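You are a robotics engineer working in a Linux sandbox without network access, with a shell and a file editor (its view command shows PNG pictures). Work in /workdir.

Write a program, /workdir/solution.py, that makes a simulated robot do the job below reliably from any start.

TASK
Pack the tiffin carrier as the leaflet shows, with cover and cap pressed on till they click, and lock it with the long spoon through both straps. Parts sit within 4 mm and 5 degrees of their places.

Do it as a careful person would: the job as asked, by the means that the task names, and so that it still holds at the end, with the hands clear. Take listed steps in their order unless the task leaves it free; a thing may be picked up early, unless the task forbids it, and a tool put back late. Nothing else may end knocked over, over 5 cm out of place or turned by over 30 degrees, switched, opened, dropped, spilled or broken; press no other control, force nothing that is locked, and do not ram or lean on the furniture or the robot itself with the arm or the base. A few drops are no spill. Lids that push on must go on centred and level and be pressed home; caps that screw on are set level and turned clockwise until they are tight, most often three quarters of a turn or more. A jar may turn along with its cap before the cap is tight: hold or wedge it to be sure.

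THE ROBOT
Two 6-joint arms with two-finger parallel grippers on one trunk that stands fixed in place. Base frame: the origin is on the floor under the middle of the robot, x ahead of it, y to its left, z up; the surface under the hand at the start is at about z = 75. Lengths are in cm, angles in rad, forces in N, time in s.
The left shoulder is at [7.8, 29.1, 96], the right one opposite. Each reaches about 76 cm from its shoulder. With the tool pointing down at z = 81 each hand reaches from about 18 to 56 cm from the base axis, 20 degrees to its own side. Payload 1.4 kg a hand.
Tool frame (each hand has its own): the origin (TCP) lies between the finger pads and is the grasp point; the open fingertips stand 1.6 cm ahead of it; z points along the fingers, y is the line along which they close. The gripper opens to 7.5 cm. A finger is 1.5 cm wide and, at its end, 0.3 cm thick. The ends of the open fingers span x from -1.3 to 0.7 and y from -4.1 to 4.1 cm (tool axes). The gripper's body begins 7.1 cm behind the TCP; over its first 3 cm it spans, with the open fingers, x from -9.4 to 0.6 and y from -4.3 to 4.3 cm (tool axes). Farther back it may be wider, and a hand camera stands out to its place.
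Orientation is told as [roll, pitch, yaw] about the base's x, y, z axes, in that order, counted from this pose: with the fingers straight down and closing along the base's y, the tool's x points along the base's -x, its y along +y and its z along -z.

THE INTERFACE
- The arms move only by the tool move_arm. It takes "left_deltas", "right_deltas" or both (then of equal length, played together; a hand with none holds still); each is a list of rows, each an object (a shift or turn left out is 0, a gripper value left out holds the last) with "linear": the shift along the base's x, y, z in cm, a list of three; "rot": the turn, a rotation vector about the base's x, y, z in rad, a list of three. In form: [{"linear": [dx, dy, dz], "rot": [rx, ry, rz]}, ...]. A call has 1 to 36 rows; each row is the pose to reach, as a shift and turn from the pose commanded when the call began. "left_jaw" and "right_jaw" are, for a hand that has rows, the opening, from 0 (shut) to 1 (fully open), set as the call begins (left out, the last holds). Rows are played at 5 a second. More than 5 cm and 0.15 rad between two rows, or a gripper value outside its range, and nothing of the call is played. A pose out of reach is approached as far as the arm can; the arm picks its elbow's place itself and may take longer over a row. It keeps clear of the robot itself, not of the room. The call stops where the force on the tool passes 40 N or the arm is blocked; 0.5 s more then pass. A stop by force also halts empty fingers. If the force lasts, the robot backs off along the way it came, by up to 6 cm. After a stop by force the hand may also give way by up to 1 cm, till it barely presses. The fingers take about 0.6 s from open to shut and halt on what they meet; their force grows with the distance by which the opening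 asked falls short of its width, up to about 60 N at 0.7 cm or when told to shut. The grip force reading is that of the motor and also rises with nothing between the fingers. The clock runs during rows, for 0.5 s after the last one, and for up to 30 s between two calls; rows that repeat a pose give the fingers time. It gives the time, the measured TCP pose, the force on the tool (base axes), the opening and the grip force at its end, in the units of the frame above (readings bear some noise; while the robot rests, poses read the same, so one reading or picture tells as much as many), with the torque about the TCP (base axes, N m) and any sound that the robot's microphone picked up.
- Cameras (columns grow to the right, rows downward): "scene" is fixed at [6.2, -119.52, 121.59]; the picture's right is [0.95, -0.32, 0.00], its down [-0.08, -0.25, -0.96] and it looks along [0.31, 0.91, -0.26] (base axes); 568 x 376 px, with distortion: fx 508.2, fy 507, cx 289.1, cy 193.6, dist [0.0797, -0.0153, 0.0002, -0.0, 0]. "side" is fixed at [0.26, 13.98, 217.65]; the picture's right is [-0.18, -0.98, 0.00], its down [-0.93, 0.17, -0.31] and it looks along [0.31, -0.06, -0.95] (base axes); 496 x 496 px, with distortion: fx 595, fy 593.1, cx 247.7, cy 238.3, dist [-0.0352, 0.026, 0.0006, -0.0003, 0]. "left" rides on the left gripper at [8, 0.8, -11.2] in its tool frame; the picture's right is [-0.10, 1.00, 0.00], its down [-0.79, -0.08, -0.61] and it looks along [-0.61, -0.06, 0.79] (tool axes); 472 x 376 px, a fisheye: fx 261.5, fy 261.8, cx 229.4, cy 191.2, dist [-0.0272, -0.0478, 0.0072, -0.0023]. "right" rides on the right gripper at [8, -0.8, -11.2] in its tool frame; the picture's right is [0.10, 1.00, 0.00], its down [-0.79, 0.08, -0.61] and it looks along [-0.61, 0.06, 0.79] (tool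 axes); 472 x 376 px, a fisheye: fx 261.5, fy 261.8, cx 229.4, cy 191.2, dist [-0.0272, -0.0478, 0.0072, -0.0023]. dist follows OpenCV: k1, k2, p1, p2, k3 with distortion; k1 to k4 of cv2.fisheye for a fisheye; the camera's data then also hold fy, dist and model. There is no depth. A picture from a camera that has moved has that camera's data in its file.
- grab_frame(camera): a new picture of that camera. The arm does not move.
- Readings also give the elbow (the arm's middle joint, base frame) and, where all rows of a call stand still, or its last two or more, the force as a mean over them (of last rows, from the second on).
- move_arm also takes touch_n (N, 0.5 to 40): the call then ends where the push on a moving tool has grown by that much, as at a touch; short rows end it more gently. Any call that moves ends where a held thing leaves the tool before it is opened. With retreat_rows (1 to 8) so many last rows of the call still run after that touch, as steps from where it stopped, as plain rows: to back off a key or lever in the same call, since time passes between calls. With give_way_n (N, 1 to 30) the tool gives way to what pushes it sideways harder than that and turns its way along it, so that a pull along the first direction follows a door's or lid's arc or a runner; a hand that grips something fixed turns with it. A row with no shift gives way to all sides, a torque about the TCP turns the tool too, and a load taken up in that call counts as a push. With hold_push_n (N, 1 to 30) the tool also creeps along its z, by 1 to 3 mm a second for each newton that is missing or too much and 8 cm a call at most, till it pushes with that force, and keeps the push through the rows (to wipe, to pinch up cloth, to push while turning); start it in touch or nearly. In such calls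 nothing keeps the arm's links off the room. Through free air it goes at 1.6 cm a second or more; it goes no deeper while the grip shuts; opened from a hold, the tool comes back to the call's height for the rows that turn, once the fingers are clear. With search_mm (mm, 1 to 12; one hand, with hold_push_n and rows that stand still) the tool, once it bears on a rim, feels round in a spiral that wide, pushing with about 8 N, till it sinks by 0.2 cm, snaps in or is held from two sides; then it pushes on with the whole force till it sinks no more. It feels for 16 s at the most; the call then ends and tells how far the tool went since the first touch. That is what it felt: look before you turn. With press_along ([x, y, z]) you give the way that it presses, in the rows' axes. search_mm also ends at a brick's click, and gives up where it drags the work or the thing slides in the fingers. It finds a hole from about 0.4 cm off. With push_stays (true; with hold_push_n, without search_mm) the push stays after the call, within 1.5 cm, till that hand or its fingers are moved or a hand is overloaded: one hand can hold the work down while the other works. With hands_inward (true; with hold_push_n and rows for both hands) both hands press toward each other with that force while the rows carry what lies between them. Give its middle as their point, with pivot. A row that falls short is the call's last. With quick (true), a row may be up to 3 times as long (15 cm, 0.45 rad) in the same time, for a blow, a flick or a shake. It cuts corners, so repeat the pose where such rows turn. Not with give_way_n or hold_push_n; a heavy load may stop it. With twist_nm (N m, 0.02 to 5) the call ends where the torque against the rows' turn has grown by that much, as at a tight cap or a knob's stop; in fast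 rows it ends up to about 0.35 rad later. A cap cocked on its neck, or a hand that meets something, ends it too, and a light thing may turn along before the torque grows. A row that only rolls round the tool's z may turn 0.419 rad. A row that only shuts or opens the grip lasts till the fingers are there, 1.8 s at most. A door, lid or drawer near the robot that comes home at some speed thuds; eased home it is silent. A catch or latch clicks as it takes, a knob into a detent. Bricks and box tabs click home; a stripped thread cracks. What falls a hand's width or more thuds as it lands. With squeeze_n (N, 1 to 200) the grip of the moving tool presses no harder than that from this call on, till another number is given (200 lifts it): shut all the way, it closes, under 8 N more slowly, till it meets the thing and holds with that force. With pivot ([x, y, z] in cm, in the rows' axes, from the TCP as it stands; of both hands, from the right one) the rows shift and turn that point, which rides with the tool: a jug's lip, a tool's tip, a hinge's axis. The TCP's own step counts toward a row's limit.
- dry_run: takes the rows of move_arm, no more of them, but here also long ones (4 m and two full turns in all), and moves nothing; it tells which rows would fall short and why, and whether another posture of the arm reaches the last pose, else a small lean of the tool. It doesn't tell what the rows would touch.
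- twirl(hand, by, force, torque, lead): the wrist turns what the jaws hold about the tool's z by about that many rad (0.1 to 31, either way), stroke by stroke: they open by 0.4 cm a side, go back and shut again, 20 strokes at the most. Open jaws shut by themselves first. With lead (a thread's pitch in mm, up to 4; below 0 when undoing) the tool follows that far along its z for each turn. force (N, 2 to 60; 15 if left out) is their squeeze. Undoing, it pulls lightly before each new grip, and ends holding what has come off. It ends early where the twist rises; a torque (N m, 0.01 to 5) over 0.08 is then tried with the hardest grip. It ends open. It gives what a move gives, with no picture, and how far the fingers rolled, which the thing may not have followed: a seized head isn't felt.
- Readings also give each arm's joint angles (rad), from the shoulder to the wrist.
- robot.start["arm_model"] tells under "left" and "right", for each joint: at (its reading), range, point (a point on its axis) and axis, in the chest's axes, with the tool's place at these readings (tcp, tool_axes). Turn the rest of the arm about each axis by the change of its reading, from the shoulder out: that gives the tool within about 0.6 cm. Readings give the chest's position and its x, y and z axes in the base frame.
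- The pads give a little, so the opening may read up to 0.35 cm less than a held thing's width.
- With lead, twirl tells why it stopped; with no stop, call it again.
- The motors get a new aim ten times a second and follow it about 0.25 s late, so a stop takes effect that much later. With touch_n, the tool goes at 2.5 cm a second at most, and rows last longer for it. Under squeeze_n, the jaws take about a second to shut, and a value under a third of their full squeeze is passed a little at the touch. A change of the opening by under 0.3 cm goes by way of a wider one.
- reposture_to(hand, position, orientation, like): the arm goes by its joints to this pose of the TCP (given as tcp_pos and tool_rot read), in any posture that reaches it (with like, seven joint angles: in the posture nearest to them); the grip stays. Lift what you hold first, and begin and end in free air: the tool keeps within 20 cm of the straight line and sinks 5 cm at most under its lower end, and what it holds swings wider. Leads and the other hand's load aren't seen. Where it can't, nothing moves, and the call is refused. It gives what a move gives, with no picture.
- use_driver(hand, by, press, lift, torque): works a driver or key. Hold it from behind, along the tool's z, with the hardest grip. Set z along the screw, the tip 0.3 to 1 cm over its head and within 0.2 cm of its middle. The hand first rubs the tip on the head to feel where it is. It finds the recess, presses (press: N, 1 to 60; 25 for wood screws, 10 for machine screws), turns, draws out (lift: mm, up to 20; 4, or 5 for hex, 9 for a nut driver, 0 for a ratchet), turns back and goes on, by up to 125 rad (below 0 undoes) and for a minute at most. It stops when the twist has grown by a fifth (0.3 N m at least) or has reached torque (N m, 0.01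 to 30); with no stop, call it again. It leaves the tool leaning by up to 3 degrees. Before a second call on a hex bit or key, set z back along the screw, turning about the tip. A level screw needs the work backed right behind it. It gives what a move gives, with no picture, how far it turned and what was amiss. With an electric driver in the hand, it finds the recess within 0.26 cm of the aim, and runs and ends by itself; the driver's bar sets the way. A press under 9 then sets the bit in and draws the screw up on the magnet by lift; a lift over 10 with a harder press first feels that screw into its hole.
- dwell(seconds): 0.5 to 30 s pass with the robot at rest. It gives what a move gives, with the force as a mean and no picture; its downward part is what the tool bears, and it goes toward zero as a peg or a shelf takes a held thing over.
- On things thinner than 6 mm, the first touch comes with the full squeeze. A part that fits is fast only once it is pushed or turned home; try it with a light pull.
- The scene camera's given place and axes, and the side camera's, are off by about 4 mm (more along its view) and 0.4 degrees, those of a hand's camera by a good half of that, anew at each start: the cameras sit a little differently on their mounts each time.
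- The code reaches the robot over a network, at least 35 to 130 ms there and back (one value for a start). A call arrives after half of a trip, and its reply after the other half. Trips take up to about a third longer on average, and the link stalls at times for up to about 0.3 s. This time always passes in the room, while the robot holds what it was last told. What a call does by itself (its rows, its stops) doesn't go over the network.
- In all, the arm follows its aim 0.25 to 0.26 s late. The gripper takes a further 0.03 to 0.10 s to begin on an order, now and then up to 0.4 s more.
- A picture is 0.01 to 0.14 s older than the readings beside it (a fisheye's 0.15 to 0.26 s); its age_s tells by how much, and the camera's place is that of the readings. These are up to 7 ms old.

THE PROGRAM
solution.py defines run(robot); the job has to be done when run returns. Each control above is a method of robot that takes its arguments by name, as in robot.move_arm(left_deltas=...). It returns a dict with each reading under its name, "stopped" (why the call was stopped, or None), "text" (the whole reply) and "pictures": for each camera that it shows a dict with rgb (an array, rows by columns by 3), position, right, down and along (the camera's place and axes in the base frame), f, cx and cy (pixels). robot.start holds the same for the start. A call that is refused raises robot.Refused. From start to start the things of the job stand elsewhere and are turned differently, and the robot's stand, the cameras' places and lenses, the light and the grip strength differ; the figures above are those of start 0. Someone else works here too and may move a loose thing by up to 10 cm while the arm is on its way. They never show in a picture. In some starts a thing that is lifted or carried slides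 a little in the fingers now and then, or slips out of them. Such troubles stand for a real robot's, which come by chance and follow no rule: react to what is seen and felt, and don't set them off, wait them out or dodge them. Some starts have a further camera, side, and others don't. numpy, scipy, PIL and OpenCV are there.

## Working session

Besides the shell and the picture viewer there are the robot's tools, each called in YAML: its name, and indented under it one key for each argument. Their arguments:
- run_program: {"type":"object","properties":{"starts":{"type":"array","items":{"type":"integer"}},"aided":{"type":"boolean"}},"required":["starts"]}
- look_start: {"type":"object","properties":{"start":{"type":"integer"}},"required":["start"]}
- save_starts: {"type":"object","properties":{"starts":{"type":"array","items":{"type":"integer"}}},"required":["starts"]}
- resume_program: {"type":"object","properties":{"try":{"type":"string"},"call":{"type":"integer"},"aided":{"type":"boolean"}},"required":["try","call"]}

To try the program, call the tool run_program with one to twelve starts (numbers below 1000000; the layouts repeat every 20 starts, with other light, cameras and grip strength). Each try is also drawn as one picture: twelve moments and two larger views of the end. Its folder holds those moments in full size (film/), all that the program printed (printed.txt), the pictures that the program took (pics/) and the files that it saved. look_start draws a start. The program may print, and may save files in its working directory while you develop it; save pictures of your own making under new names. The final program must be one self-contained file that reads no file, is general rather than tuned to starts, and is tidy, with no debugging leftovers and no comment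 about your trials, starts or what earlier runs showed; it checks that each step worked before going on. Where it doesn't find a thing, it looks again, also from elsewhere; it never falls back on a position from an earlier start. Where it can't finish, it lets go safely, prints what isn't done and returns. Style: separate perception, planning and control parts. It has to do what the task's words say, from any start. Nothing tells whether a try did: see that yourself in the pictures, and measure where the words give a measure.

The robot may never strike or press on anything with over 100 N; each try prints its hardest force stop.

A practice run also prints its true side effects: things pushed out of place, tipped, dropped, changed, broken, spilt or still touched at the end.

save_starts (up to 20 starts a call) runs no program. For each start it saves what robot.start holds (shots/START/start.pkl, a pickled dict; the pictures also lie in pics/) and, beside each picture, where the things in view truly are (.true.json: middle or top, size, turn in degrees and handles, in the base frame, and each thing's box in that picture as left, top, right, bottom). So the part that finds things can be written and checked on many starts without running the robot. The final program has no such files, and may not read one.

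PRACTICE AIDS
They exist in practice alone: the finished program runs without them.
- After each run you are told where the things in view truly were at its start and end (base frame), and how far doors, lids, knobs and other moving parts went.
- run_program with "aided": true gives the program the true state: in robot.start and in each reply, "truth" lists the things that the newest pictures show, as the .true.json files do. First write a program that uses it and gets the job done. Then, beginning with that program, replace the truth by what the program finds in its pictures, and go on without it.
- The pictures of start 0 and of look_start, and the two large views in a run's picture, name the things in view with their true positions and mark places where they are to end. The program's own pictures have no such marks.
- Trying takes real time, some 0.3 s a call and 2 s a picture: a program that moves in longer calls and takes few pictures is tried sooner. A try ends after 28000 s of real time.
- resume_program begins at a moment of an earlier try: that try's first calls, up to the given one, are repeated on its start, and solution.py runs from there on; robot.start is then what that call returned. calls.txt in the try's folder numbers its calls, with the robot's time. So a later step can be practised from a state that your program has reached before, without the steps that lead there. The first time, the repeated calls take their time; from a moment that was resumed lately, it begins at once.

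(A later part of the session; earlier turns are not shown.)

```bash
cd /workdir; cat src/i_*
```

```text
# ======================================================================================
# Planning 2: choosing hands, grips, free spots and routes.
# ======================================================================================

def gaps(solids, places, points):
    """For each place of a set of convex solids, about how far the nearest of some points is."""
    centre = places[:, :3, 3].mean(0)
    points = points[np.linalg.norm(points - centre, axis=1) < 24 + np.linalg.norm(places[:, :3, 3] - centre, axis=1).max()]
    if not len(points):
        return np.full(len(places), np.inf)
    local = ((points - places[:, None, :3, 3]) @ places[:, :3, :3]).astype(np.float32).transpose(2, 0, 1)
    nearest = [functools.reduce(np.maximum, (a * local[0] + b * local[1] + c * local[2] + d for a, b, c, d in solid.planes.astype(np.float32)))
               for solid in solids]
    return np.min(nearest, (0, 2))


def vertices(solids, places):
    points = np.vstack([solid.points[solid.hull.vertices] for solid in solids])
    return points @ places[:, :3, :3].transpose(0, 2, 1) + places[:, None, :3, 3]


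def tightness(gap, least, comfortable):
    """No cost where there is comfortable room, 3 at the least room, endless below that."""
    return np.where(gap > least, 3 * np.square(np.clip((comfortable - gap) / (comfortable - least), 0, 1)), np.inf)


def spines(name, poses):
    return spine_of(name) @ poses[:, :3, :3].transpose(0, 2, 1) + poses[:, None, :3, 3]


def free_room(name, poses, points):
    """How far the nearest of some points would be from a thing in each pose."""
    return KDTree(points[:, :2]).query(spines(name, poses)[..., :2])[0].min(1) - RADII[name]


class Transfer:
    """A thing, the hand and grip to take it with, and the pose to bring it to; final if that is its seat."""

    def __init__(self, name, hand, grip, goal, cost, final):
        self.name, self.hand, self.grip, self.goal, self.cost, self.final = name, hand, grip, goal, cost, final


class Planner:
    HOVER = 6.0
    WRIST = Block(corners((-13.2, -1.5), (-3.7, 3.7), (-24, -14)))

    def __init__(self, world):
        self.world = world
        self.fixtures, self.barred = np.zeros((0, 3)), []
        self.doubts = {name: np.zeros((len(HANDS), len(grips_of(name)[1]))) for name in WIDTHS}

    def distrust(self, transfer):
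        """Makes the grips that are like one that failed less attractive."""
        alike = np.linalg.norm((grips_of(transfer.name)[0] - transfer.grip)[:, :3, :3], axis=(1, 2)) < 0.4
        self.doubts[transfer.name][HANDS.index(transfer.hand)] += 0.6 * alike

    def joints(self, hand, tools):
        """The true joint angles for tool poses in the room."""
        return self.world.kinematics[hand].solve(inverse(self.world.stand(hand)) @ tools)

    def room(self, hand, tools):
        """How much spare the arm has, in rad at its joints; its own body and the poses that it could not pass count alike."""
        arm = self.world.kinematics[hand]
        room = np.minimum(arm.room(self.joints(hand, tools) - self.world.joint_error(hand)), 0.07 * arm.body_gap(tools))
        for barred in (tool for holder, tool in self.barred if holder == hand):
            room = np.minimum(room, 0.07 * (np.linalg.norm((tools - barred) * (6, 6, 6, 1), axis=(-2, -1)) - 1.5))
        return room

    def strain(self, hand, tools):
        return tightness(self.room(hand, tools), 0.06, 0.35)

    def obstacles(self, but=()):
        world = self.world
        clouds = [apply(world.pose(name), cloud_of(name)) for name in world.local
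                  if name not in BOARDS and name not in but and world.parent[name] not in HANDS]
        return np.vstack(clouds + [self.fixtures])

    def floor_gap(self, points):
        return (points[..., 2] - TABLE - BOARD * (self.world.over_boards(points) > -0.25)).min(-1)

    def footroom(self, hand, tool):
        """How far a hand could sink from a pose till it, or what it holds, meets the table or a board."""
        world = self.world
        points = [vertices([bulk_of(name)], (tool @ world.local[name])[None]) for name in world.children(hand)]
        return float(self.floor_gap(np.hstack(points + [vertices(hand_solids(world.postures[hand].opening), tool[None])]))[0])

    def trespass(self, points):
        """Beyond the boards stand other things, which are not mapped."""
        beyond = self.world.beyond_boards(points) - 1 - 0.4 * np.maximum(points[..., 2] - TABLE - 10, 0)
        return 0.15 * np.square(np.maximum(beyond, 0)).max(-1)

    def crowding(self, tools, opening, points):
        solids = hand_solids(opening)
        body = vertices(solids[4:], tools)
        return (tightness(gaps(solids, tools, points), 0.2, 1.8) + tightness(self.floor_gap(body), 0.8, 3) + self.trespass(body)
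                + tightness(self.floor_gap(vertices(solids[:4], tools)), 0.08, 0.15))

    def grips(self, name):
        """The grips to choose from, with their costs by hand; a held thing has only the one."""
        holder = self.world.parent[name]
        if holder in HANDS:
            return inverse(self.world.local[name])[None], np.array([[0 if hand == holder else np.inf] for hand in HANDS])
        grips, costs = grips_of(name)
        return grips, costs + self.doubts[name]

    def lift(self, name):
        """How far straight up the fingers have to go from a thing to be clear."""
        return self.HOVER if self.world.parent[name] is None or name == 'spoon' else max(self.HOVER, run_up(name)[2])

    def headroom(self, hand):
        """How far an empty hand should rise to be above the things around it."""
        tool, points = self.world.pose(hand), self.obstacles()
        near = points[np.linalg.norm(points[:, :2] - tool[:2, 3], axis=1) < 7]
        rises = np.arange(0, near[:, 2].max(initial=TABLE + 3) + 3.5 - tool[2, 3], 0.5)
        return max((rise for rise in rises if self.room(hand, shifted(tool, Z * rise)) > 0.02), default=0.0)

    def stands_level(self, name):
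        return self.world.parent[name] is None and tilt_of(self.world.pose(name)) < 0.03

    def effort(self, name, places, way, spare, points=None):
        """The cost, by hand, place and grip, of holding a thing anywhere on a straight way (in its axes) from these places."""
        tools = places[:, None] @ self.grips(name)[0]
        ways = (places[:, :3, :3] @ way)[:, None] + 0 * tools[..., :3, 3]
        _, first, back = np.unique(np.round(tools.reshape(-1, 16), 2) + 0.0, axis=0, return_index=True, return_inverse=True)
        shape, tools, ways = tools.shape[:2], tools.reshape(-1, 4, 4)[first], ways.reshape(-1, 3)[first]

        def at(share, chosen=slice(None)):
            moved = tools[chosen].copy()
            moved[:, :3, 3] += share * ways[chosen]
            return moved
        costs = np.array([np.maximum(self.strain(hand, at(0)), self.strain(hand, at(1))) for hand in HANDS])
        useful = np.isfinite(costs).any(0)
        if points is not None and useful.any():
            shares = np.linspace(0, 1, int(np.linalg.norm(way) / 2.5) + 2)
            costs[:, useful] += np.max([self.crowding(at(share, useful), WIDTHS[name] + spare, points) for share in shares], 0)
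        return costs[:, back.ravel()].reshape((2,) + shape)

    def picking(self, name, points):
        """The cost, by hand and grip, of taking a thing up from where it is."""
        costs = self.grips(name)[1]
        if self.world.parent[name] in HANDS:
            return costs
        return costs + self.effort(name, self.world.pose(name)[None], Z * self.lift(name), GRIP_SPARE, points)[:, 0]

    def seating(self, name, points):
        seats = self.world.pose(SEATS[name][0]) @ seat_poses(name)
        return seats, self.effort(name, seats, run_up(name), RELEASE_SPARE, points)

    def _best(self, name, costs, goals, final=False):
        hand, goal, grip = np.unravel_index(np.argmin(costs), costs.shape)
        cost = float(costs[hand, goal, grip])
        return Transfer(name, HANDS[hand], self.grips(name)[0][grip], goals[goal], cost, final) if np.isfinite(cost) else None

    def to_seat(self, name):
        """The best way to take a part straight to its seat, or None."""
        points = self.obstacles(but=[name])
        seats, costs = self.seating(name, points)
        return self._best(name, costs + self.picking(name, points)[:, None], seats, final=True)

    def to_any(self, name, goals, extra):
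        """The best way to put a thing down at one of some goals, each with a cost of its own, or None."""
        if not len(goals):
            return None
        points = self.obstacles(but=[name])
        costs = self.picking(name, points)[:, None] + extra[:, None]
        rough = (costs + self.effort(name, goals, Z * self.HOVER, RELEASE_SPARE)).min((0, 2))
        chosen = np.argsort(rough)[:16]
        return self._best(name, costs[:, chosen] + self.effort(name, goals[chosen], Z * self.HOVER, RELEASE_SPARE, points), goals[chosen])

    def to_spot(self, name, onward=None, shunned=None):
        """The best way to put a thing down on a free spot from which it is easy to go on; onward is that cost by hand and grip."""
        goals = self.spots(name, 3.0, np.arange(0, 2 * np.pi, np.pi / 2 if name in ROUND else np.pi / 6))
        others = self.obstacles(but=[name])
        if shunned is not None:
            others = np.vstack([others, ring(PLATE_RADIUS + 2, 0, 16) + shunned, shunned])
        crowded = tightness(free_room(name, goals, others), 1.5, 5.0)
        goals, crowded = goals[np.isfinite(crowded)], crowded[np.isfinite(crowded)]
        tools = goals[:, None] @ grips_of(name)[0]
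        again = np.array([self.strain(hand, tools) for hand in HANDS]) + grips_of(name)[1] + (0 if onward is None else onward[:, None])
        way = np.linalg.norm(goals[:, :3, 3] - self.world.pose(name)[:3, 3], axis=1)
        return self.to_any(name, goals, again.min((0, 2)) + crowded + 0.02 * way)

    def toward_seat(self, name):
        """The next transfer for a part: to its seat, or else to a spot from which that is easier."""
        for other in set(self.world.held()) - {name}:
            return self.to_spot(other)
        direct = self.to_seat(name)
        if direct and (self.world.parent[name] is not None or direct.cost < (12 if name == 'spoon' else 4)):
            return direct
        relay = self.to_spot(name, self.seating(name, self.obstacles(but=[name]))[1].min(1))
        if relay and (direct is None or relay.cost + 2 < direct.cost):
            return relay
        return direct or self.clear_around(name)

    def clear_around(self, name):
        """Takes the nearest loose part away from a thing that can't be gripped."""
        place = self.world.pose(name)[:3, 3]
        near = sorted((np.linalg.norm(self.world.pose(other)[:3, 3] - place), other) for other in self.loose() if other not in (name, 'spoon'))
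        return next(filter(None, (self.to_spot(other, shunned=place) for distance, other in near if distance < 16)), None)

    def loose(self):
        return [name for name in ORDER if self.world.parent[name] is None]

    def spots(self, name, step, yaws):
        """Poses in which a thing would stand level, on the table or on a board; the spoon's are a little above that."""
        world, radius = self.world, RADII[name] + 0.8
        boards = np.vstack([apply(world.pose(board), SHAPES[board].solids[0].points) for board in BOARDS])
        low, high = boards.min(0) + (2.5, 4, 0), boards.max(0) - (0, 4, 0)
        poses = np.array([upright(place, yaw) for place in corners(*map(np.arange, low[:2], high[:2], (step, step)), (TABLE,)) for yaw in yaws])
        points = spines(name, poses)
        inside = world.over_boards(points)
        level = (inside > radius).all(1) | (inside < -radius).all(1)
        within = (points[..., :2] >= low[:2] - 0.01).all(-1) & (points[..., 1] < high[1]) & (world.beyond_boards(points) < -radius - 1)
        poses[:, 2, 3] += BOARD * (inside[:, 0] > 0) + 2.0 * (name == 'spoon')
        return poses[level & within.all(1)]

    def station_costs(self, stations):
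        """For poses of the frame: how hard it is to bring every part there."""
        total, middle = np.zeros(len(stations)), upright((36, 0, TABLE), np.pi / 2)
        for name in self.loose():
            grips, grip_costs = grips_of(name)
            seats = pose(Z * (seat_height(name) - SEATS[name][1][2])) @ seat_poses(name)[::3 if name in ROUND else 1]
            tools = (middle @ seats)[:, None] @ grips
            fitting = self.crowding(tools.reshape(-1, 4, 4), WIDTHS[name] + RELEASE_SPARE, apply(middle, cloud_of('frame'))).reshape(tools.shape[:2])
            picking = np.minimum(self.picking(name, self.obstacles(but=[name, 'frame'])), grip_costs + (25 if name == 'spoon' else 5))
            easiest = np.full(len(stations), 40.0)
            for hand, costs in zip(HANDS, picking[:, None] + fitting):
                best = np.argsort(costs.ravel())[:150]
                seat, grip = np.unravel_index(best, costs.shape)
                ends = [stations[:, None] @ (seats[seat] @ pose(share * run_up(name)) @ grips[grip]) for share in (0, 1)]
                easiest = np.minimum(easiest, (costs.ravel()[best] + np.maximum(*(self.strain(hand, end) for end in ends))).min(1))
            total += easiest
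        return total

    def toward_station(self):
        """The next transfer that gets the frame to a good place to work at; None once it stands at one."""
        for other in set(self.world.held()) - {'frame'}:
            return self.to_spot(other)
        world, stations = self.world, self.spots('frame', 2.0, np.arange(8) * np.pi / 8)
        rooms = {name: free_room('frame', stations, apply(world.pose(name), cloud_of(name))) for name in self.loose()}
        crowded = sum(np.minimum(tightness(room, 2.0, 4.5), np.inf if name == 'spoon' else 3.0) for name, room in rooms.items())
        stations, crowded = stations[crowded < 7], crowded[crowded < 7]
        *costs, staying = self.station_costs(np.concatenate([stations, world.pose('frame')[None]]))
        way = np.linalg.norm(stations[:, :3, 3] - world.pose('frame')[:3, 3], axis=1)
        costs = costs + crowded + 1.5 * (stations[:, 2, 3] > TABLE) + 0.05 * way
        move = self.to_any('frame', np.concatenate([stations, stations @ upright((0, 0, 0), np.pi)]), np.tile(costs, 2))
        if self.stands_level('frame') and (move is None or staying < move.cost + 2):
            return None
        for name in self.loose():
            if move and world.parent['frame'] is None and free_room('frame', move.goal[None], apply(world.pose(name), cloud_of(name)))[0] < 2.0:
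                return self.to_spot(name, shunned=move.goal[:3, 3])
        return move

    def arm_points(self, hand):
        """Points on a hand, on what it holds and on its forearm."""
        world = self.world
        tool, joints, _ = world.kinematics[hand].chain(world.true_joints(hand))
        links = [spaced(a, b, 3) + side for a, b in zip(joints[2:4], joints[3:5]) for side in 4 * np.vstack([np.eye(3), -np.eye(3)])]
        held = [apply(world.pose(name), cloud_of(name)) for name in world.children(hand)]
        own = np.vstack([spaced(a, b, 4, 0) for solid in hand_solids(world.postures[hand].opening) for a, b, _, _ in solid.edges()])
        return np.vstack([apply(world.pose(hand), own), *links, *held])

    def clearance(self, hand, tools, opening, points, other_arm):
        """The least room, at each pose, around a hand and what it holds; the other arm needs a wider berth than the things."""
        solids = hand_solids(opening)
        unrolled = np.array([tool @ upright((-4.4, 0, 0), -roll) @ pose(4.4 * X) for tool, roll in zip(tools, self.joints(hand, tools)[:, 5])])
        room = [gaps(shape, places, near) - berth for shape, places in ((solids, tools), ([self.WRIST], unrolled))
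                for near, berth in ((points, 0), (other_arm, 3))] + [self.floor_gap(vertices(solids, tools))]
        for name in self.world.children(hand):
            places = tools @ self.world.local[name]
            room += [gaps([bulk_of(name)], places, points), self.floor_gap(vertices([bulk_of(name)], places))]
        return np.min(room, 0)

    def route(self, hand, target, opening):
        """Tool poses from here to a target: up, round the arm's foot and down, as low as the things allow."""
        start, foot = self.world.pose(hand), self.world.kinematics[hand].base
        around = self.obstacles(), self.arm_points(other_hand(hand))
        (a0, r0, z0, yaw0, tilt0), (a1, r1, z1, yaw1, tilt1) = polar(start, foot), polar(target, foot)
        retilt, best, least = turn_of(tilt0.T @ tilt1), None, np.inf
        ends = np.minimum(self.clearance(hand, np.array([start, target]), opening, *around), 1.0)
        rise = 0.25 if self.world.children(hand) else 0.05
        options = {(max(h, z0), min(r, r0), max(h, z1), min(r, r1)) for h in (0, 85, 88, 91, 94, 97, 100) for r in (99, 44, 36, 28)}
        for cost, (h0, near0, h1, near1) in sorted((rise * (o[0] + o[2]) - 0.05 * (o[1] + o[3]), o) for o in options):
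            if cost >= least:
                break
            keys = np.array([[a0, r0, z0, 0], [a0, near0, h0, 0], [a1, near1, h1, 1], [a1, r1, z1, 1]])
            steps = rounded(keys, (40, 1, 1, 1 + 12 * abs(yaw1 - yaw0) + 20 * np.linalg.norm(retilt)))
            tools = np.array([pose((foot[0] + r * np.cos(a), foot[1] + r * np.sin(a), z),
                                   turn(Z * (a + yaw0 + s * (yaw1 - yaw0))) @ tilt0 @ turn(s * retilt)) for a, r, z, s in steps])
            room = self.room(hand, tools)
            if room.min() < min(0.03, room[0] - 0.01, room[-1] - 0.01):
                continue
            along = np.linspace(0, 1, len(tools))
            gap = self.clearance(hand, tools, opening, *around)
            wanted = np.minimum(ends[0] + 0.25 * along * len(tools), ends[1] + 0.25 * along[::-1] * len(tools))
            if (gap < np.minimum(wanted, 1.0) - 0.3).any():
                continue
            cost += 0.6 * np.square(np.maximum(np.minimum(wanted, 3.0) - gap, 0)).sum()
            cost += self.trespass(vertices(hand_solids(opening)[4:], tools)).mean() + 40 * np.maximum(0.2 - room, 0).mean()
            if cost < least:
                best, least = tools, cost
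        return best

    def viewpoints(self, hand, point, distance, count=1, across=0 * X, shunned=np.zeros((0, 3))):
        """Tool poses, from different sides, from which the camera sees a point clear of the fingers, if possible across a direction."""
        world, foot = self.world, self.world.kinematics[hand].base
        outward = np.arctan2(*(point - foot)[1::-1])
        tools, costs = [], []
        for yaw, lean, farther in itertools.product(np.linspace(-1.5, 1.5, 11), (0.1, 0.3, 0.5, 0.7), (0, 5, 10, 16)):
            R = tool_axes(outward + yaw, lean)
            tools.append(pose(point - R @ (world.mounts[hand][:3, 3] + (distance + farther) * unit(np.array([-0.27, 0, 1]))), R))
            level = np.linalg.norm(across) * 3 * (0.7 - lean)
            costs.append(0.2 * abs(yaw) + 0.2 * farther + lean + level + 4 * (turn(Z * (outward + yaw))[:, 0] @ across) ** 2)
        tools, chosen = np.array(tools), []
        around = self.obstacles(), np.vstack([self.arm_points(other_hand(hand)), shunned])
        costs = costs + self.strain(hand, tools) + tightness(self.clearance(hand, tools, world.postures[hand].opening, *around), 1.5, 4)
        costs += 0.2 * np.maximum(24 - np.linalg.norm(tools[:, :2, 3] - foot[:2], axis=1), 0)
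        while len(chosen) < count and np.isfinite(costs.min()):
            chosen.append(tools[np.argmin(costs)])
            costs[np.abs(tools[:, :3, 1] @ chosen[-1][:3, 1]) > 0.8] = np.inf
        return chosen


def other_hand(hand):
    return HANDS[hand == HANDS[0]]


def polar(tool, foot):
    """Bearing, distance and height from the arm's foot, the heading beyond that bearing, and the tilt that is left."""
    x, y = tool[:2, 3] - foot[:2]
    bearing, heading = np.arctan2(y, x), np.arctan2(-tool[0, 1], tool[1, 1])
    return bearing, np.hypot(x, y), tool[2, 3], wrap(heading - bearing), turn(-Z * heading) @ tool[:3, :3]


def rounded(keys, scales):
    """Steps of about a centimetre through key points, with the corners rounded."""
    lengths = np.append(0, np.cumsum(np.linalg.norm(np.diff(keys, axis=0) * scales, axis=1) + 1e-6))
    at = np.linspace(0, lengths[-1], int(lengths[-1]) + 3)
    steps = np.stack([np.interp(at, lengths, column) for column in keys.T], -1)
    for _ in range(3):
        steps[1:-1] = (steps[:-2] + steps[1:-1] + steps[2:]) / 3
    return steps
```

```bash
cd /workdir; cat src/c_* src/f_*
```

```text
class Patch:
    """Points of one colour: log red/green, log green/blue and log light against white, each with its spread."""

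    def __init__(self, points, shade, normals=Z):
        self.points, self.normals = points, np.broadcast_to(normals, points.shape)
        self.mean, self.spread = np.array(shade, np.float32)

    def likeness(self, tones):
        return 1 / (1 + np.square((tones - self.mean) / self.spread).sum(-1) ** 2)


class Shape:
    """Outlines to fit, solids that hide, patches to recognise it by, and a flat sketch to search with."""

    def __init__(self, outlines, solids, patches=(), sketch=()):
        self.outlines, self.solids, self.patches, self.sketch = outlines, solids, patches, sketch

    def hides(self, points, eye, margin=-0.02):
        hidden = np.zeros(len(points), bool)
        for solid in self.solids:
            hidden |= solid.hides(points, eye, margin)
        return hidden

    def edges(self, eye):
        edges = Edges.join([outline(eye) for outline in self.outlines])
        return edges[~self.hides(edges.points, eye)]


# Each part's origin is the middle of its underside, with x through its ears or straps.
TINS, BOARDS = ('dal', 'rice', 'bread'), ('board1', 'board2')
BODY, EARS, REST = range(3)
TABLE, BOARD, BOARD_HALF = 75.0, 0.8, np.array([16, 11.5])
TIN_RADIUS, TIN_HEIGHT, TIN_EARS = 4.77, 4.0, (2.83, 3.41)
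LID_RADIUS, LID_EARS, LID_BAR = 4.8, (0.15, 0.7), 3.5
PLATE_RADIUS, PLATE, STRAP_FACES, STRAP_HALF, STRAP_TOP, SLOT = 5.0, 0.3, (5.49, 5.76), 0.86, 15.22, (13.42, 14.04)
COVER_RADIUS, COVER_HEIGHT, KNOB_RADIUS, KNOB_TOP = 4.45, 0.41, 0.87, 1.39
CAP_RADIUS, CAP_HEIGHT, POT_RADIUS, POT_HEIGHT, RING_TOP = 2.1, 0.95, 1.8, 2.55, 0.95
SPOON_REST, SPOON_TIP, BOWL, BOWL_RADII = 2.18, -8.95, np.array([6.8, 0, -0.2]), np.array([2.19, 1.51, 0.35])
SPOON_LYING = pose(Z * 0.37, turn(Y * -0.028))

SHADES = {'dal': [(0.22, 0.85, -0.15), (0.14, 0.45, 0.6)], 'cream': [(0.01, 0.05, 0.03), (0.1, 0.11, 0.5)],
          'orange': [(0.52, 0.6, 0.05), (0.18, 0.32, 0.6)], 'knob': [(-0.38, 0.25, -0.45), (0.28, 0.22, 0.6)],
          'pickle': [(0.52, 0.22, -0.5), (0.36, 0.28, 0.7)], 'steel': [(0.01, 0.02, -0.15), (0.14, 0.16, 0.9)],
          'blue': [(-0.26, -0.36, -0.2), (0.18, 0.18, 0.7)], 'wood': [(0.17, 0.28, -0.1), (0.1, 0.12, 0.6)],
          'green': [(-0.17, 0.3, -0.85), (0.2, 0.28, 0.65)], 'yellow': [(0.12, 0.52, -0.33), (0.16, 0.36, 0.6)],
          'red': [(0.5, 0.22, -0.62), (0.33, 0.3, 0.65)]}


def dots(inner, outer, z):
    return np.vstack([ring(radius, z, 7 + 2 * i) for i, radius in enumerate(np.linspace(inner, outer, 3))])


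def round_sketch(radius, z, count=24):
    return ring(radius, z, count), ring(1, 0, count)


def ears(low, high):
    outlines, solids = [], []
    for s in (1, -1):
        def box(x0, x1, y0, y1):
            return corners((s * x0, s * x1), (y0, y1), (low, high))
        style = dict(weight=0.7, group=EARS)
        outlines += [facets(Block(box(4.5, 6.17, -1.3, 1.3)).edges(), 0.22, keep=lambda p: np.abs(p[:, 0]) > 4.9, **style),
                     facets(hole_edges(box(5.35, 5.89, -1, 1), Z), 0.22, crease=1.0, hole=True, **style)]
        solids += [Block(box(*span)) for span in ((4.6, 5.35, -1.3, 1.3), (5.88, 6.17, -1.3, 1.3),
                                                  (4.7, 6.17, 1, 1.3), (4.7, 6.17, -1.3, -1))]
    return outlines, solids


def tin_shape(colour, shade, filling):
    outlines, solids = ears(*TIN_EARS)
    outlines += [hoop(4.66, TIN_HEIGHT - 0.13, 0.14, 64, colour=DARK),
                 circle(TIN_RADIUS, 0.22, 56, 'near', colour=colour, weight=0.6, group=REST),
                 flanks(TIN_RADIUS, 0.5, 2.6, 5, colour=colour, weight=0.6, group=REST)]
    solids += [Wall(TIN_RADIUS - 0.12, 0.2, TIN_HEIGHT - 0.28), Disc(TIN_RADIUS - 0.15, 0.2)]
    wall = Patch(np.vstack([ring(TIN_RADIUS, z, 28) for z in (0.9, 1.9)]), SHADES[shade], np.tile(ring(1, 0, 28), (2, 1)))
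    return Shape(outlines, solids, filling + [wall], round_sketch(4.66, TIN_HEIGHT - 0.13))


def lid_shape():
    outlines, solids = ears(*LID_EARS)
    rim = circle(LID_RADIUS, 0.45, 80, colour=BLUE)(Z)
    rim = rim[np.abs(rim.points[:, 1]) > 1.5]
    outlines += [lambda eye: rim, wire(spaced((0, -1.3, LID_BAR), (0, 1.3, LID_BAR), 0.3), Y, 0.39, group=EARS)]
    outlines += [wire(spaced((0, y, 1.5), (0, y, 2.4), 0.3), Z, 0.39, weight=0.4, group=REST) for y in (2.0, -2.0)]
    solids += [Disc(LID_RADIUS - 0.05, 0.45), Disc(3.2, 0.85),
               Block(corners((-0.27, 0.27), (-2.2, 2.2), (LID_BAR - 0.27, LID_BAR + 0.27)))]
    return Shape(outlines, solids, [Patch(dots(2.6, 4.1, 0.9), SHADES['blue'])], round_sketch(LID_RADIUS, 0.45))


def frame_shape():
    top = circle(PLATE_RADIUS, PLATE, 72)(Z)
    top = top[np.abs(top.points[:, 1]) > 1.0]
    outlines = [lambda eye: top, circle(PLATE_RADIUS, 0, 72, 'near', weight=0.5)]
    solids = [Disc(PLATE_RADIUS - 0.05, PLATE)]
    for s in (1, -1):
        xs, ys = s * np.array(STRAP_FACES), (-STRAP_HALF, STRAP_HALF)
        tip = corners(xs, (-0.39, 0.39), (STRAP_TOP,))
        whole = Block(np.vstack([corners(xs, ys, (0, 14.45)), tip]))
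        outlines += [facets(whole.edges(), 0.55, keep=lambda p: (p[:, 2] > 0.4) & (p[:, 2] < 13), group=REST),
                     facets(whole.edges(), 0.22, keep=lambda p: p[:, 2] >= 13, group=EARS),
                     facets(hole_edges(corners(xs, (-0.52, 0.52), SLOT), X), 0.22, crease=0.7, hole=True, group=EARS)]
        solids += [Block(corners(xs, ys, (0, SLOT[0]))), Block(np.vstack([corners(xs, ys, (SLOT[1], 14.45)), tip]))]
        solids += [Block(corners(xs, (t * 0.52, t * STRAP_HALF), (13, 14.3))) for t in (1, -1)]
    return Shape(outlines, solids, [Patch(dots(1, 4, PLATE), SHADES['steel'])], round_sketch(PLATE_RADIUS, PLATE))


def can(radius, low, high, count, **style):
    return [circle(radius, high, count, 'far', **style), circle(radius, low, count, 'near', **style),
            flanks(radius, low + 0.25, high - 0.25, 3, **style)]


def cover_shape():
    outlines = can(KNOB_RADIUS, COVER_HEIGHT, KNOB_TOP, 24, colour=GREEN) + [circle(COVER_RADIUS, COVER_HEIGHT, 64, group=REST)]
    solids = [Disc(COVER_RADIUS - 0.05, COVER_HEIGHT - 0.02), Wall(KNOB_RADIUS - 0.05, 0, KNOB_TOP), Disc(KNOB_RADIUS - 0.05, KNOB_TOP - 0.02)]
    patches = [Patch(dots(0.1, 0.5, KNOB_TOP), SHADES['knob']), Patch(dots(2.2, 3.7, COVER_HEIGHT), SHADES['cream'])]
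    return Shape(outlines, solids, patches, round_sketch(COVER_RADIUS, COVER_HEIGHT))


def cap_shape():
    outlines = [circle(2.05, CAP_HEIGHT, 48, 'far', colour=ORANGE), circle(2.05, CAP_HEIGHT, 48, 'near', weight=0.4, group=REST),
                circle(2.09, 0, 48, 'near', colour=ORANGE), flanks(2.09, 0.25, 0.75, 3, colour=ORANGE)]
    solids = [Wall(2.0, 0, CAP_HEIGHT), Disc(2.0, CAP_HEIGHT - 0.02)]
    return Shape(outlines, solids, [Patch(dots(0.4, 1.6, CAP_HEIGHT), SHADES['orange'])], round_sketch(CAP_RADIUS, 0.6))


def pot_shape():
    outlines = can(POT_RADIUS, 0, POT_HEIGHT - 0.07, 36, weight=0.5, group=REST) + [circle(1.65, POT_HEIGHT, 44, colour=RED)]
    solids = [Wall(POT_RADIUS - 0.05, 0, POT_HEIGHT - 0.1), Disc(1.6, 2.0)]
    return Shape(outlines, solids, [Patch(dots(0.3, 1.1, POT_HEIGHT), SHADES['pickle'])], round_sketch(1.65, POT_HEIGHT))


def spoon_shape():
    def border(z, weight):
        parts = []
        for s in (1, -1):
            tip, shoulder, neck = np.array([(SPOON_TIP, s * 0.16, z), (-8.1, s * 0.375, z), (4.4, s * 0.375, z)])
            parts += [Edges(spaced(shoulder, neck, 0.45), X, s * Y, weight=weight),
                      Edges(spaced(tip, shoulder, 0.2), unit(shoulder - tip), s * Y, weight=weight, group=EARS),
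                      Edges(tip[None] * (1, 0.3, 1), Y, -X, weight=weight, group=EARS)]
        return Edges.join(parts)
    upper, lower = border(0.125, 1.0), border(-0.125, 0.3)
    outlines = [lambda eye: upper, lambda eye: lower[(unit(eye - lower.points) * lower.outward).sum(1) > 0.55],
                ellipsoid(BOWL + Z * 0.2, BOWL_RADII, 36, group=REST)]
    stem = Block(corners((-8.6, 4.8), (-0.3, 0.3), (-0.1, 0.1)))
    bowl = Block(np.vstack([ring(0.93, 0.57, 12), Z * 1.4, -Z * 0.9]) * BOWL_RADII + BOWL)
    patch = Patch(np.vstack([spaced((-8, 0, 0.15), (4, 0, 0.15), 1.0), ring(0.7, 0.35, 10) + BOWL]), SHADES['steel'])
    sides = np.vstack([spaced((-8.4, y, 0), (4.4, y, 0), 1.4) for y in (0.4, -0.4)])
    sketch = (np.vstack([sides, ring(1, 0, 14) * BOWL_RADII + BOWL]),
              np.vstack([np.tile(Y, (len(sides), 1)), unit(ring(1, 0, 14) / BOWL_RADII)]))
    return Shape(outlines, [stem, bowl], [patch], sketch)


def board_shape():
    (a, b), top = BOARD_HALF, BOARD
    slab = Block(corners((-a, a), (-b, b), (0, top)))
    patch = Patch(corners(np.linspace(1 - a, a - 1, 6), np.linspace(1 - b, b - 1, 5), (top,)), SHADES['wood'])
    long = np.vstack([spaced((-a, y, top), (a, y, top), 3.5) for y in (b, -b)])
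    short = np.vstack([spaced((x, -b, top), (x, b, top), 3.5) for x in (a, -a)])
    sketch = np.vstack([long, short]), np.vstack([np.tile(Y, (len(long), 1)), np.tile(X, (len(short), 1))])
    return Shape([facets(slab.edges(), 1.0, crease=0, colour=WOOD)], [slab], [patch], sketch)


SHAPES = {'frame': frame_shape(), 'lid': lid_shape(), 'cover': cover_shape(), 'cap': cap_shape(), 'pot': pot_shape(),
          'dal': tin_shape(GREEN, 'green', [Patch(dots(1, 3, 2.1), SHADES['dal'])]),
          'rice': tin_shape(YELLOW, 'yellow', [Patch(dots(1, 3.3, 2.1), SHADES['cream'])]),
          'bread': tin_shape(RED, 'red', [Patch(dots(0.4, 1.4, 0.4), SHADES['steel'])]),
          'spoon': spoon_shape(), 'board1': board_shape(), 'board2': board_shape()}
RADII = {'frame': PLATE_RADIUS, 'lid': LID_RADIUS, 'cover': COVER_RADIUS, 'cap': CAP_RADIUS, 'pot': POT_RADIUS,
         'spoon': BOWL_RADII[1], **{tin: TIN_RADIUS for tin in TINS}}
ROUND, EARED, PRESSED = ('cover', 'cap', 'pot'), TINS + ('lid',), ('cover', 'cap')
ORDER = ('dal', 'cover', 'rice', 'bread', 'pot', 'cap', 'lid', 'spoon')
SEATS = {'cover': ('dal', (0, 0, 2.3)), 'pot': ('bread', (0, 0, 0.4)), 'cap': ('pot', (0, 0, 1.9)), 'spoon': ('frame', (1.47, 0, sum(SLOT) / 2)),
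         **{name: ('frame', (0, 0, 0.4 + level * TIN_HEIGHT)) for level, name in enumerate(EARED)}}


def seat_height(name):
    """How high over the frame's underside a part belongs."""
    return 0.0 if name == 'frame' else seat_height(SEATS[name][0]) + SEATS[name][1][2]


def hand_solids(opening):
    """The gripper in its own axes: both fingers first, then the rail, the motor, the camera's rod and the camera."""
    return gripper_at(round(opening * 10) / 10)


@functools.lru_cache(None)
def gripper_at(opening):
    solids = []
    for s in (1, -1):
        def level(x, thickness, z):
            return corners((x, 0.7), (s * opening / 2, s * (opening / 2 + thickness)), (z,))
        solids += [Block(np.vstack([level(-0.5, 0.3, 1.6), level(-2.9, 0.9, -1.0)])),
                   Block(np.vstack([level(-2.9, 0.9, -1.0), level(-5.2, 1.8, -3.3), level(-9.4, 2.7, -5.4), level(-9.4, 2.7, -6.4)]))]
    return solids + [Block(corners((-9.5, 0.7), (-4.3, 4.3), (-8.9, -5.6))), Block(corners((-9, -1.6), (-2.9, 2.9), (-11, -8.9))),
                     Block(corners((-7.3, -1.5), (-2.9, 2.9), (-26, -11))), Block(corners((-1.6, 6.5), (-1.2, 1.2), (-12.2, -10.8))),
                     Block(corners((6.2, 9.8), (-2.2, 2.2), (-12.9, -9.5)))]


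# ======================================================================================
# Perception 3: one Kalman filter for the arms' hidden errors and the poses of all things.
# ======================================================================================

HANDS = ('left', 'right')


def spread_of(shift, rise, tilt, yaw):
    return np.diag(np.square([shift, shift, rise, tilt, tilt, yaw]))


class Posture:
    """What an arm reads at one moment, and the side from which each joint came."""

    def __init__(self, joints, side, opening, load=0.0):
        self.joints, self.side, self.opening, self.load = np.array(joints), np.array(side), opening, load


class View:
    """A hand camera's picture with the postures of both arms."""

    def __init__(self, picture, postures):
        self.picture, self.hand, self.postures = picture, picture.camera, postures


class World:
    """Poses are kept in the axes of a parent: the room (None), a hand or another thing."""
    OFFSET, SAG, PLAY, DRIFT, MOUNT, BASE = (slice(6 * i, 6 * i + 6) for i in range(6))
    ERRORS = np.array([[0, 0, 0, 0, 0, 0], [0, 0.8, 1.0, 1.8, 4, 0], [-2.6, -1.0, -0.6, -0.4, -1.4, -0.4],
                       [0, 0, 0, 0, 0, 0], [0, 0, 0, -3, 0, 0], [0, 0, 0, 0, -15, 0]]).ravel() * 1e-3
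    DOUBTS = np.array([[10, 10, 10, 35, 30, 42], [0, 0.7, 0.8, 2.5, 2.5, 2.5], [0.5, 0.5, 0.5, 0.6, 0.6, 0.6],
                       [0.8, 0.8, 1, 1.3, 1.3, 1.3], [170, 170, 200, 4, 4, 4], [1100, 800, 500, 5, 7, 0]]).ravel() * 1e-3
    FLOOR = spread_of(0.025, 0.04, 0.005, 0.004)

    def __init__(self, kinematics, mounts, postures):
        self.kinematics, self.mounts, self.postures = kinematics, mounts, dict(postures)
        self.errors = {hand: self.ERRORS.copy() for hand in HANDS}
        self.index = {hand: slice(36 * i, 36 * i + 36) for i, hand in enumerate(HANDS)}
        self.index.update({name: slice(72 + 6 * i, 78 + 6 * i) for i, name in enumerate(SHAPES)})
        self.spread = np.diag(np.concatenate([self.DOUBTS, self.DOUBTS, np.zeros(6 * len(SHAPES))]) ** 2)
        self.local, self.parent = {}, {}
        for hand in HANDS:
            ahead = pose(kinematics[hand].base + (32, 0, -11), TOOL_DOWN)
            self.postures[hand] = Posture(kinematics[hand].solve(ahead), np.zeros(6), 0)
            self.tell(None, hand, ahead, (0.4, 0.4, 0.4, 1, 1, 1))
        self.postures = dict(postures)

    def copy(self):
        other = copy.copy(self)
        other.postures = dict(self.postures)
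        other.errors = {hand: errors.copy() for hand, errors in self.errors.items()}
        other.spread, other.local, other.parent = self.spread.copy(), dict(self.local), dict(self.parent)
        return other

    def adopt(self, other):
        self.__dict__.update(other.__dict__)

    def assume(self, postures):
        """The arms are now in these postures; the unexplained part of their errors fades with the way gone."""
        for hand, posture in postures.items():
            way = np.linalg.norm(posture.joints - self.postures[hand].joints)
            kept = np.exp(-way / 0.4 - (0.08 if way > 1e-4 else 0))
            drift = np.arange(len(self.spread))[self.index[hand]][self.DRIFT]
            self.errors[hand][self.DRIFT] *= kept
            self.spread[drift] *= kept
            self.spread[:, drift] *= kept
            self.spread[drift, drift] += (1 - kept ** 2) * self.DOUBTS[self.DRIFT] ** 2
            self.postures[hand] = posture

    def _causes(self, hand, posture):
        torques = self.kinematics[hand].weight_torques(posture.joints, posture.load)
        return np.hstack([np.eye(6), np.diag(torques), np.diag(posture.side), np.eye(6)])

    def joint_error(self, hand, posture=None):
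        return self._causes(hand, posture or self.postures[hand]) @ self.errors[hand][:24]

    def true_joints(self, hand):
        return self.postures[hand].joints + self.joint_error(hand)

    def mount(self, hand):
        return twisted(self.mounts[hand], self.errors[hand][self.MOUNT])

    def stand(self, hand):
        """Carries poses from the axes of the arm's own model into the room."""
        foot = pose(self.kinematics[hand].base)
        return twisted(foot, self.errors[hand][self.BASE]) @ inverse(foot)

    def pose(self, name):
        """The pose in the room of a thing or a hand."""
        if name is None:
            return np.eye(4)
        if name in HANDS:
            return self.stand(name) @ self.kinematics[name].tool(self.true_joints(name))
        return self.pose(self.parent[name]) @ self.local[name]

    def camera(self, hand):
        return self.pose(hand) @ self.mount(hand)

    def _slope(self, name):
        """How the twist of a pose follows from the filter's unknowns."""
        if name in self.local:
            slope = adjoint(inverse(self.local[name])) @ self._slope(self.parent[name])
            slope[:, self.index[name]] += np.eye(6)
            return slope
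        slope = np.zeros((6, len(self.spread)))
        if name is not None:
            arm, joints, own = self.kinematics[name], self.true_joints(name), slope[:, self.index[name]]
            own[:, :24] = arm.jacobian(joints) @ self._causes(name, self.postures[name])
            own[:, self.BASE] = adjoint(inverse(arm.tool(joints)) @ pose(arm.base))
        return slope

    def _between(self, base, name):
        relative = inverse(self.pose(base)) @ self.pose(name)
        return relative, self._slope(name) - adjoint(inverse(relative)) @ self._slope(base)

    def between(self, base, name):
        """A thing's pose in the axes of another, with its covariance."""
        relative, slope = self._between(base, name)
        return relative, slope @ self.spread @ slope.T

    def _from_camera(self, hand, name):
        relative, slope = self._between(hand, name)
        relative = inverse(self.mount(hand)) @ relative
        slope[:, self.index[hand]][:, self.MOUNT] -= adjoint(inverse(relative))
        return relative, slope

    def put(self, name, local, spread, parent=None):
        """Starts a thing afresh."""
        index = self.index[name]
        self.spread[index] = self.spread[:, index] = 0
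        self.spread[index, index] = spread
        self.local[name], self.parent[name] = local, parent

    def turn_about(self, name, yaw):
        """Turns a thing's estimate about its own upright axis."""
        change, index = upright((0, 0, 0), yaw), self.index[name]
        lever = adjoint(inverse(change))
        self.local[name] = self.local[name] @ change
        self.spread[index] = lever @ self.spread[index]
        self.spread[:, index] = self.spread[:, index] @ lever.T

    def over_boards(self, points):
        """How far inside the nearest board's edge each point is."""
        inside = np.full(np.shape(points)[:-1], -np.inf)
        for board in BOARDS:
            if board in self.local:
                off = np.abs(apply(inverse(self.local[board]), points)[..., :2]) - BOARD_HALF
                inside = np.maximum(inside, -np.linalg.norm(np.maximum(off, 0), axis=-1) - np.minimum(off.max(-1), 0))
        return inside

    def beyond_boards(self, points):
        """How far each point is beyond the far edges of the boards."""
        ends = np.array([apply(self.local[board], SHAPES[board].solids[0].points) for board in BOARDS])
        order = np.argsort(ends[:, :, 1].mean(1))
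        return points[..., 0] - np.interp(points[..., 1], ends[order, :, 1].mean(1), ends[order, :, 0].max(1))

    def rest_pose(self, name, place):
        """How a thing would rest here; None where it may lean on a board's edge."""
        inside = self.over_boards(apply(place, X[None] * ([[-8], [7]] if name == 'spoon' else 0)))
        level = upright((*place[:2, 3], TABLE + BOARD * (inside.min() > 1.0)), yaw_of(place))
        if name in BOARDS or (name == 'frame' and inside.min() <= 1.0):
            return upright((*place[:2, 3], TABLE), yaw_of(place))
        if name == 'spoon' and place[2, 3] > TABLE + SPOON_REST - 0.45:
            return upright((*place[:2, 3], TABLE + SPOON_REST), yaw_of(place))
        if inside.min() <= 1.0 and inside.max() >= -RADII[name] - 0.7:
            return None
        return level @ SPOON_LYING if name == 'spoon' else level

    def settle(self, name):
        """Takes in that a thing rests on the table or a board, unless it plainly does not."""
        place, spread = self.between(None, name)
        rest = self.rest_pose(name, place)
        if rest is not None and abs(rest[2, 3] - place[2, 3]) < 0.1 + 3 * np.sqrt(spread[2, 2]) and tilt_of(place) < 0.15:
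            self.tell(None, name, rest, (9, 9, 0.03, 0.003, 0.003, 9))

    def lower(self, name, doubt):
        """A thing has dropped onto what is below it, within this many cm of straight down."""
        place = upright((*self.pose(name)[:2, 3], TABLE), yaw_of(self.pose(name)))
        rest = self.rest_pose(name, place)
        self.put(name, place if rest is None else rest, spread_of(doubt, doubt / 3, doubt / 10, doubt / 5))

    def topmost(self, name):
        """The highest of the parts that stand on a thing, or the thing itself."""
        return max([name] + [self.topmost(child) for child in self.children(name) if child != 'spoon'], key=lambda part: self.pose(part)[2, 3])

    def children(self, name):
        return [child for child, parent in self.parent.items() if parent == name]

    def held(self):
        return [name for name, parent in self.parent.items() if parent in HANDS]

    def attach(self, name, parent):
        """From now on the thing rides with this parent."""
        relative, slope = self._between(parent, name)
        change = np.eye(len(self.spread))
        change[self.index[name]] = slope
        self.spread = change @ self.spread @ change.T
        self.local[name], self.parent[name] = relative, parent

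    def shake(self, name, size):
        """The thing may have slid or rocked by about this many cm, in the fingers or on what it stands on."""
        if self.parent[name] in HANDS:
            lever = adjoint(inverse(self.local[name]))
            spread = lever @ spread_of(size, size, size / 4, size / 4) @ lever.T
        else:
            spread = spread_of(size, size / 3, size / 12, size / 5)
        self.spread[self.index[name], self.index[name]] += spread

    def _correct(self, slope, pull, shrink):
        cross = self.spread @ slope.T
        step = cross @ pull
        self.spread -= cross @ shrink @ cross.T
        self.spread = (self.spread + self.spread.T) / 2
        for hand in HANDS:
            self.errors[hand] += step[self.index[hand]]
        for name in self.local:
            self.local[name] = twisted(self.local[name], step[self.index[name]])

    def tell(self, base, name, relative, doubts):
        """Takes in that a thing has this pose in the axes of another, each twist component within its doubt."""
        expected, slope = self._between(base, name)
        shrink = np.linalg.inv(slope @ self.spread @ slope.T + np.diag(np.square(doubts)))
        self._correct(slope, shrink @ twist_between(expected, relative), shrink)

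    def hider(self, hand, but=None):
        """Tells which points, in the camera's axes, lie behind a gripper or a thing."""
        camera = self.camera(hand)
        blockers = [(Shape([], hand_solids(self.postures[h].opening)[:7 if h == hand else None]), self.pose(h)) for h in HANDS]
        blockers += [(SHAPES[name], self.pose(name)) for name in self.local if name != but and name not in BOARDS]

        def hidden(points):
            behind = np.zeros(len(points), bool)
            for shape, place in blockers:
                seen_from = inverse(place) @ camera
                behind |= shape.hides(apply(seen_from, points), seen_from[:3, 3], margin=0.2)
            return behind
        return hidden

    def fit(self, view, name):
        """Fits a thing where the filter expects it; None if too little of it would be in sight."""
        expected, slope = self._from_camera(view.hand, name)
        margin = -250 if name in BOARDS else -70
        if expected[2, 3] < 0 or not view.picture.holds(view.picture.project(expected[:3, 3]), margin):
            return None
        spread = slope @ self.spread @ slope.T + self.FLOOR
        hidden = self.hider(view.hand, name)
        fit = fit_shape(view.picture, SHAPES[name], expected, spread, hidden)
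        if fit is None or fit.count < 20:
            return None
        off = twist_between(expected, fit.relative)
        fit.surprise = float(off @ np.linalg.solve(spread, off))
        fit.likeness = view.picture.likeness(SHAPES[name], fit.relative, hidden)
        return fit

    def accept(self, view, name, fit):
        expected, slope = self._from_camera(view.hand, name)
        spread = slope @ self.spread @ slope.T + self.FLOOR
        pull = np.linalg.solve(spread, twist_between(expected, fit.relative))
        self._correct(slope, pull, np.linalg.solve(np.eye(6) + fit.information @ spread, fit.information))
```

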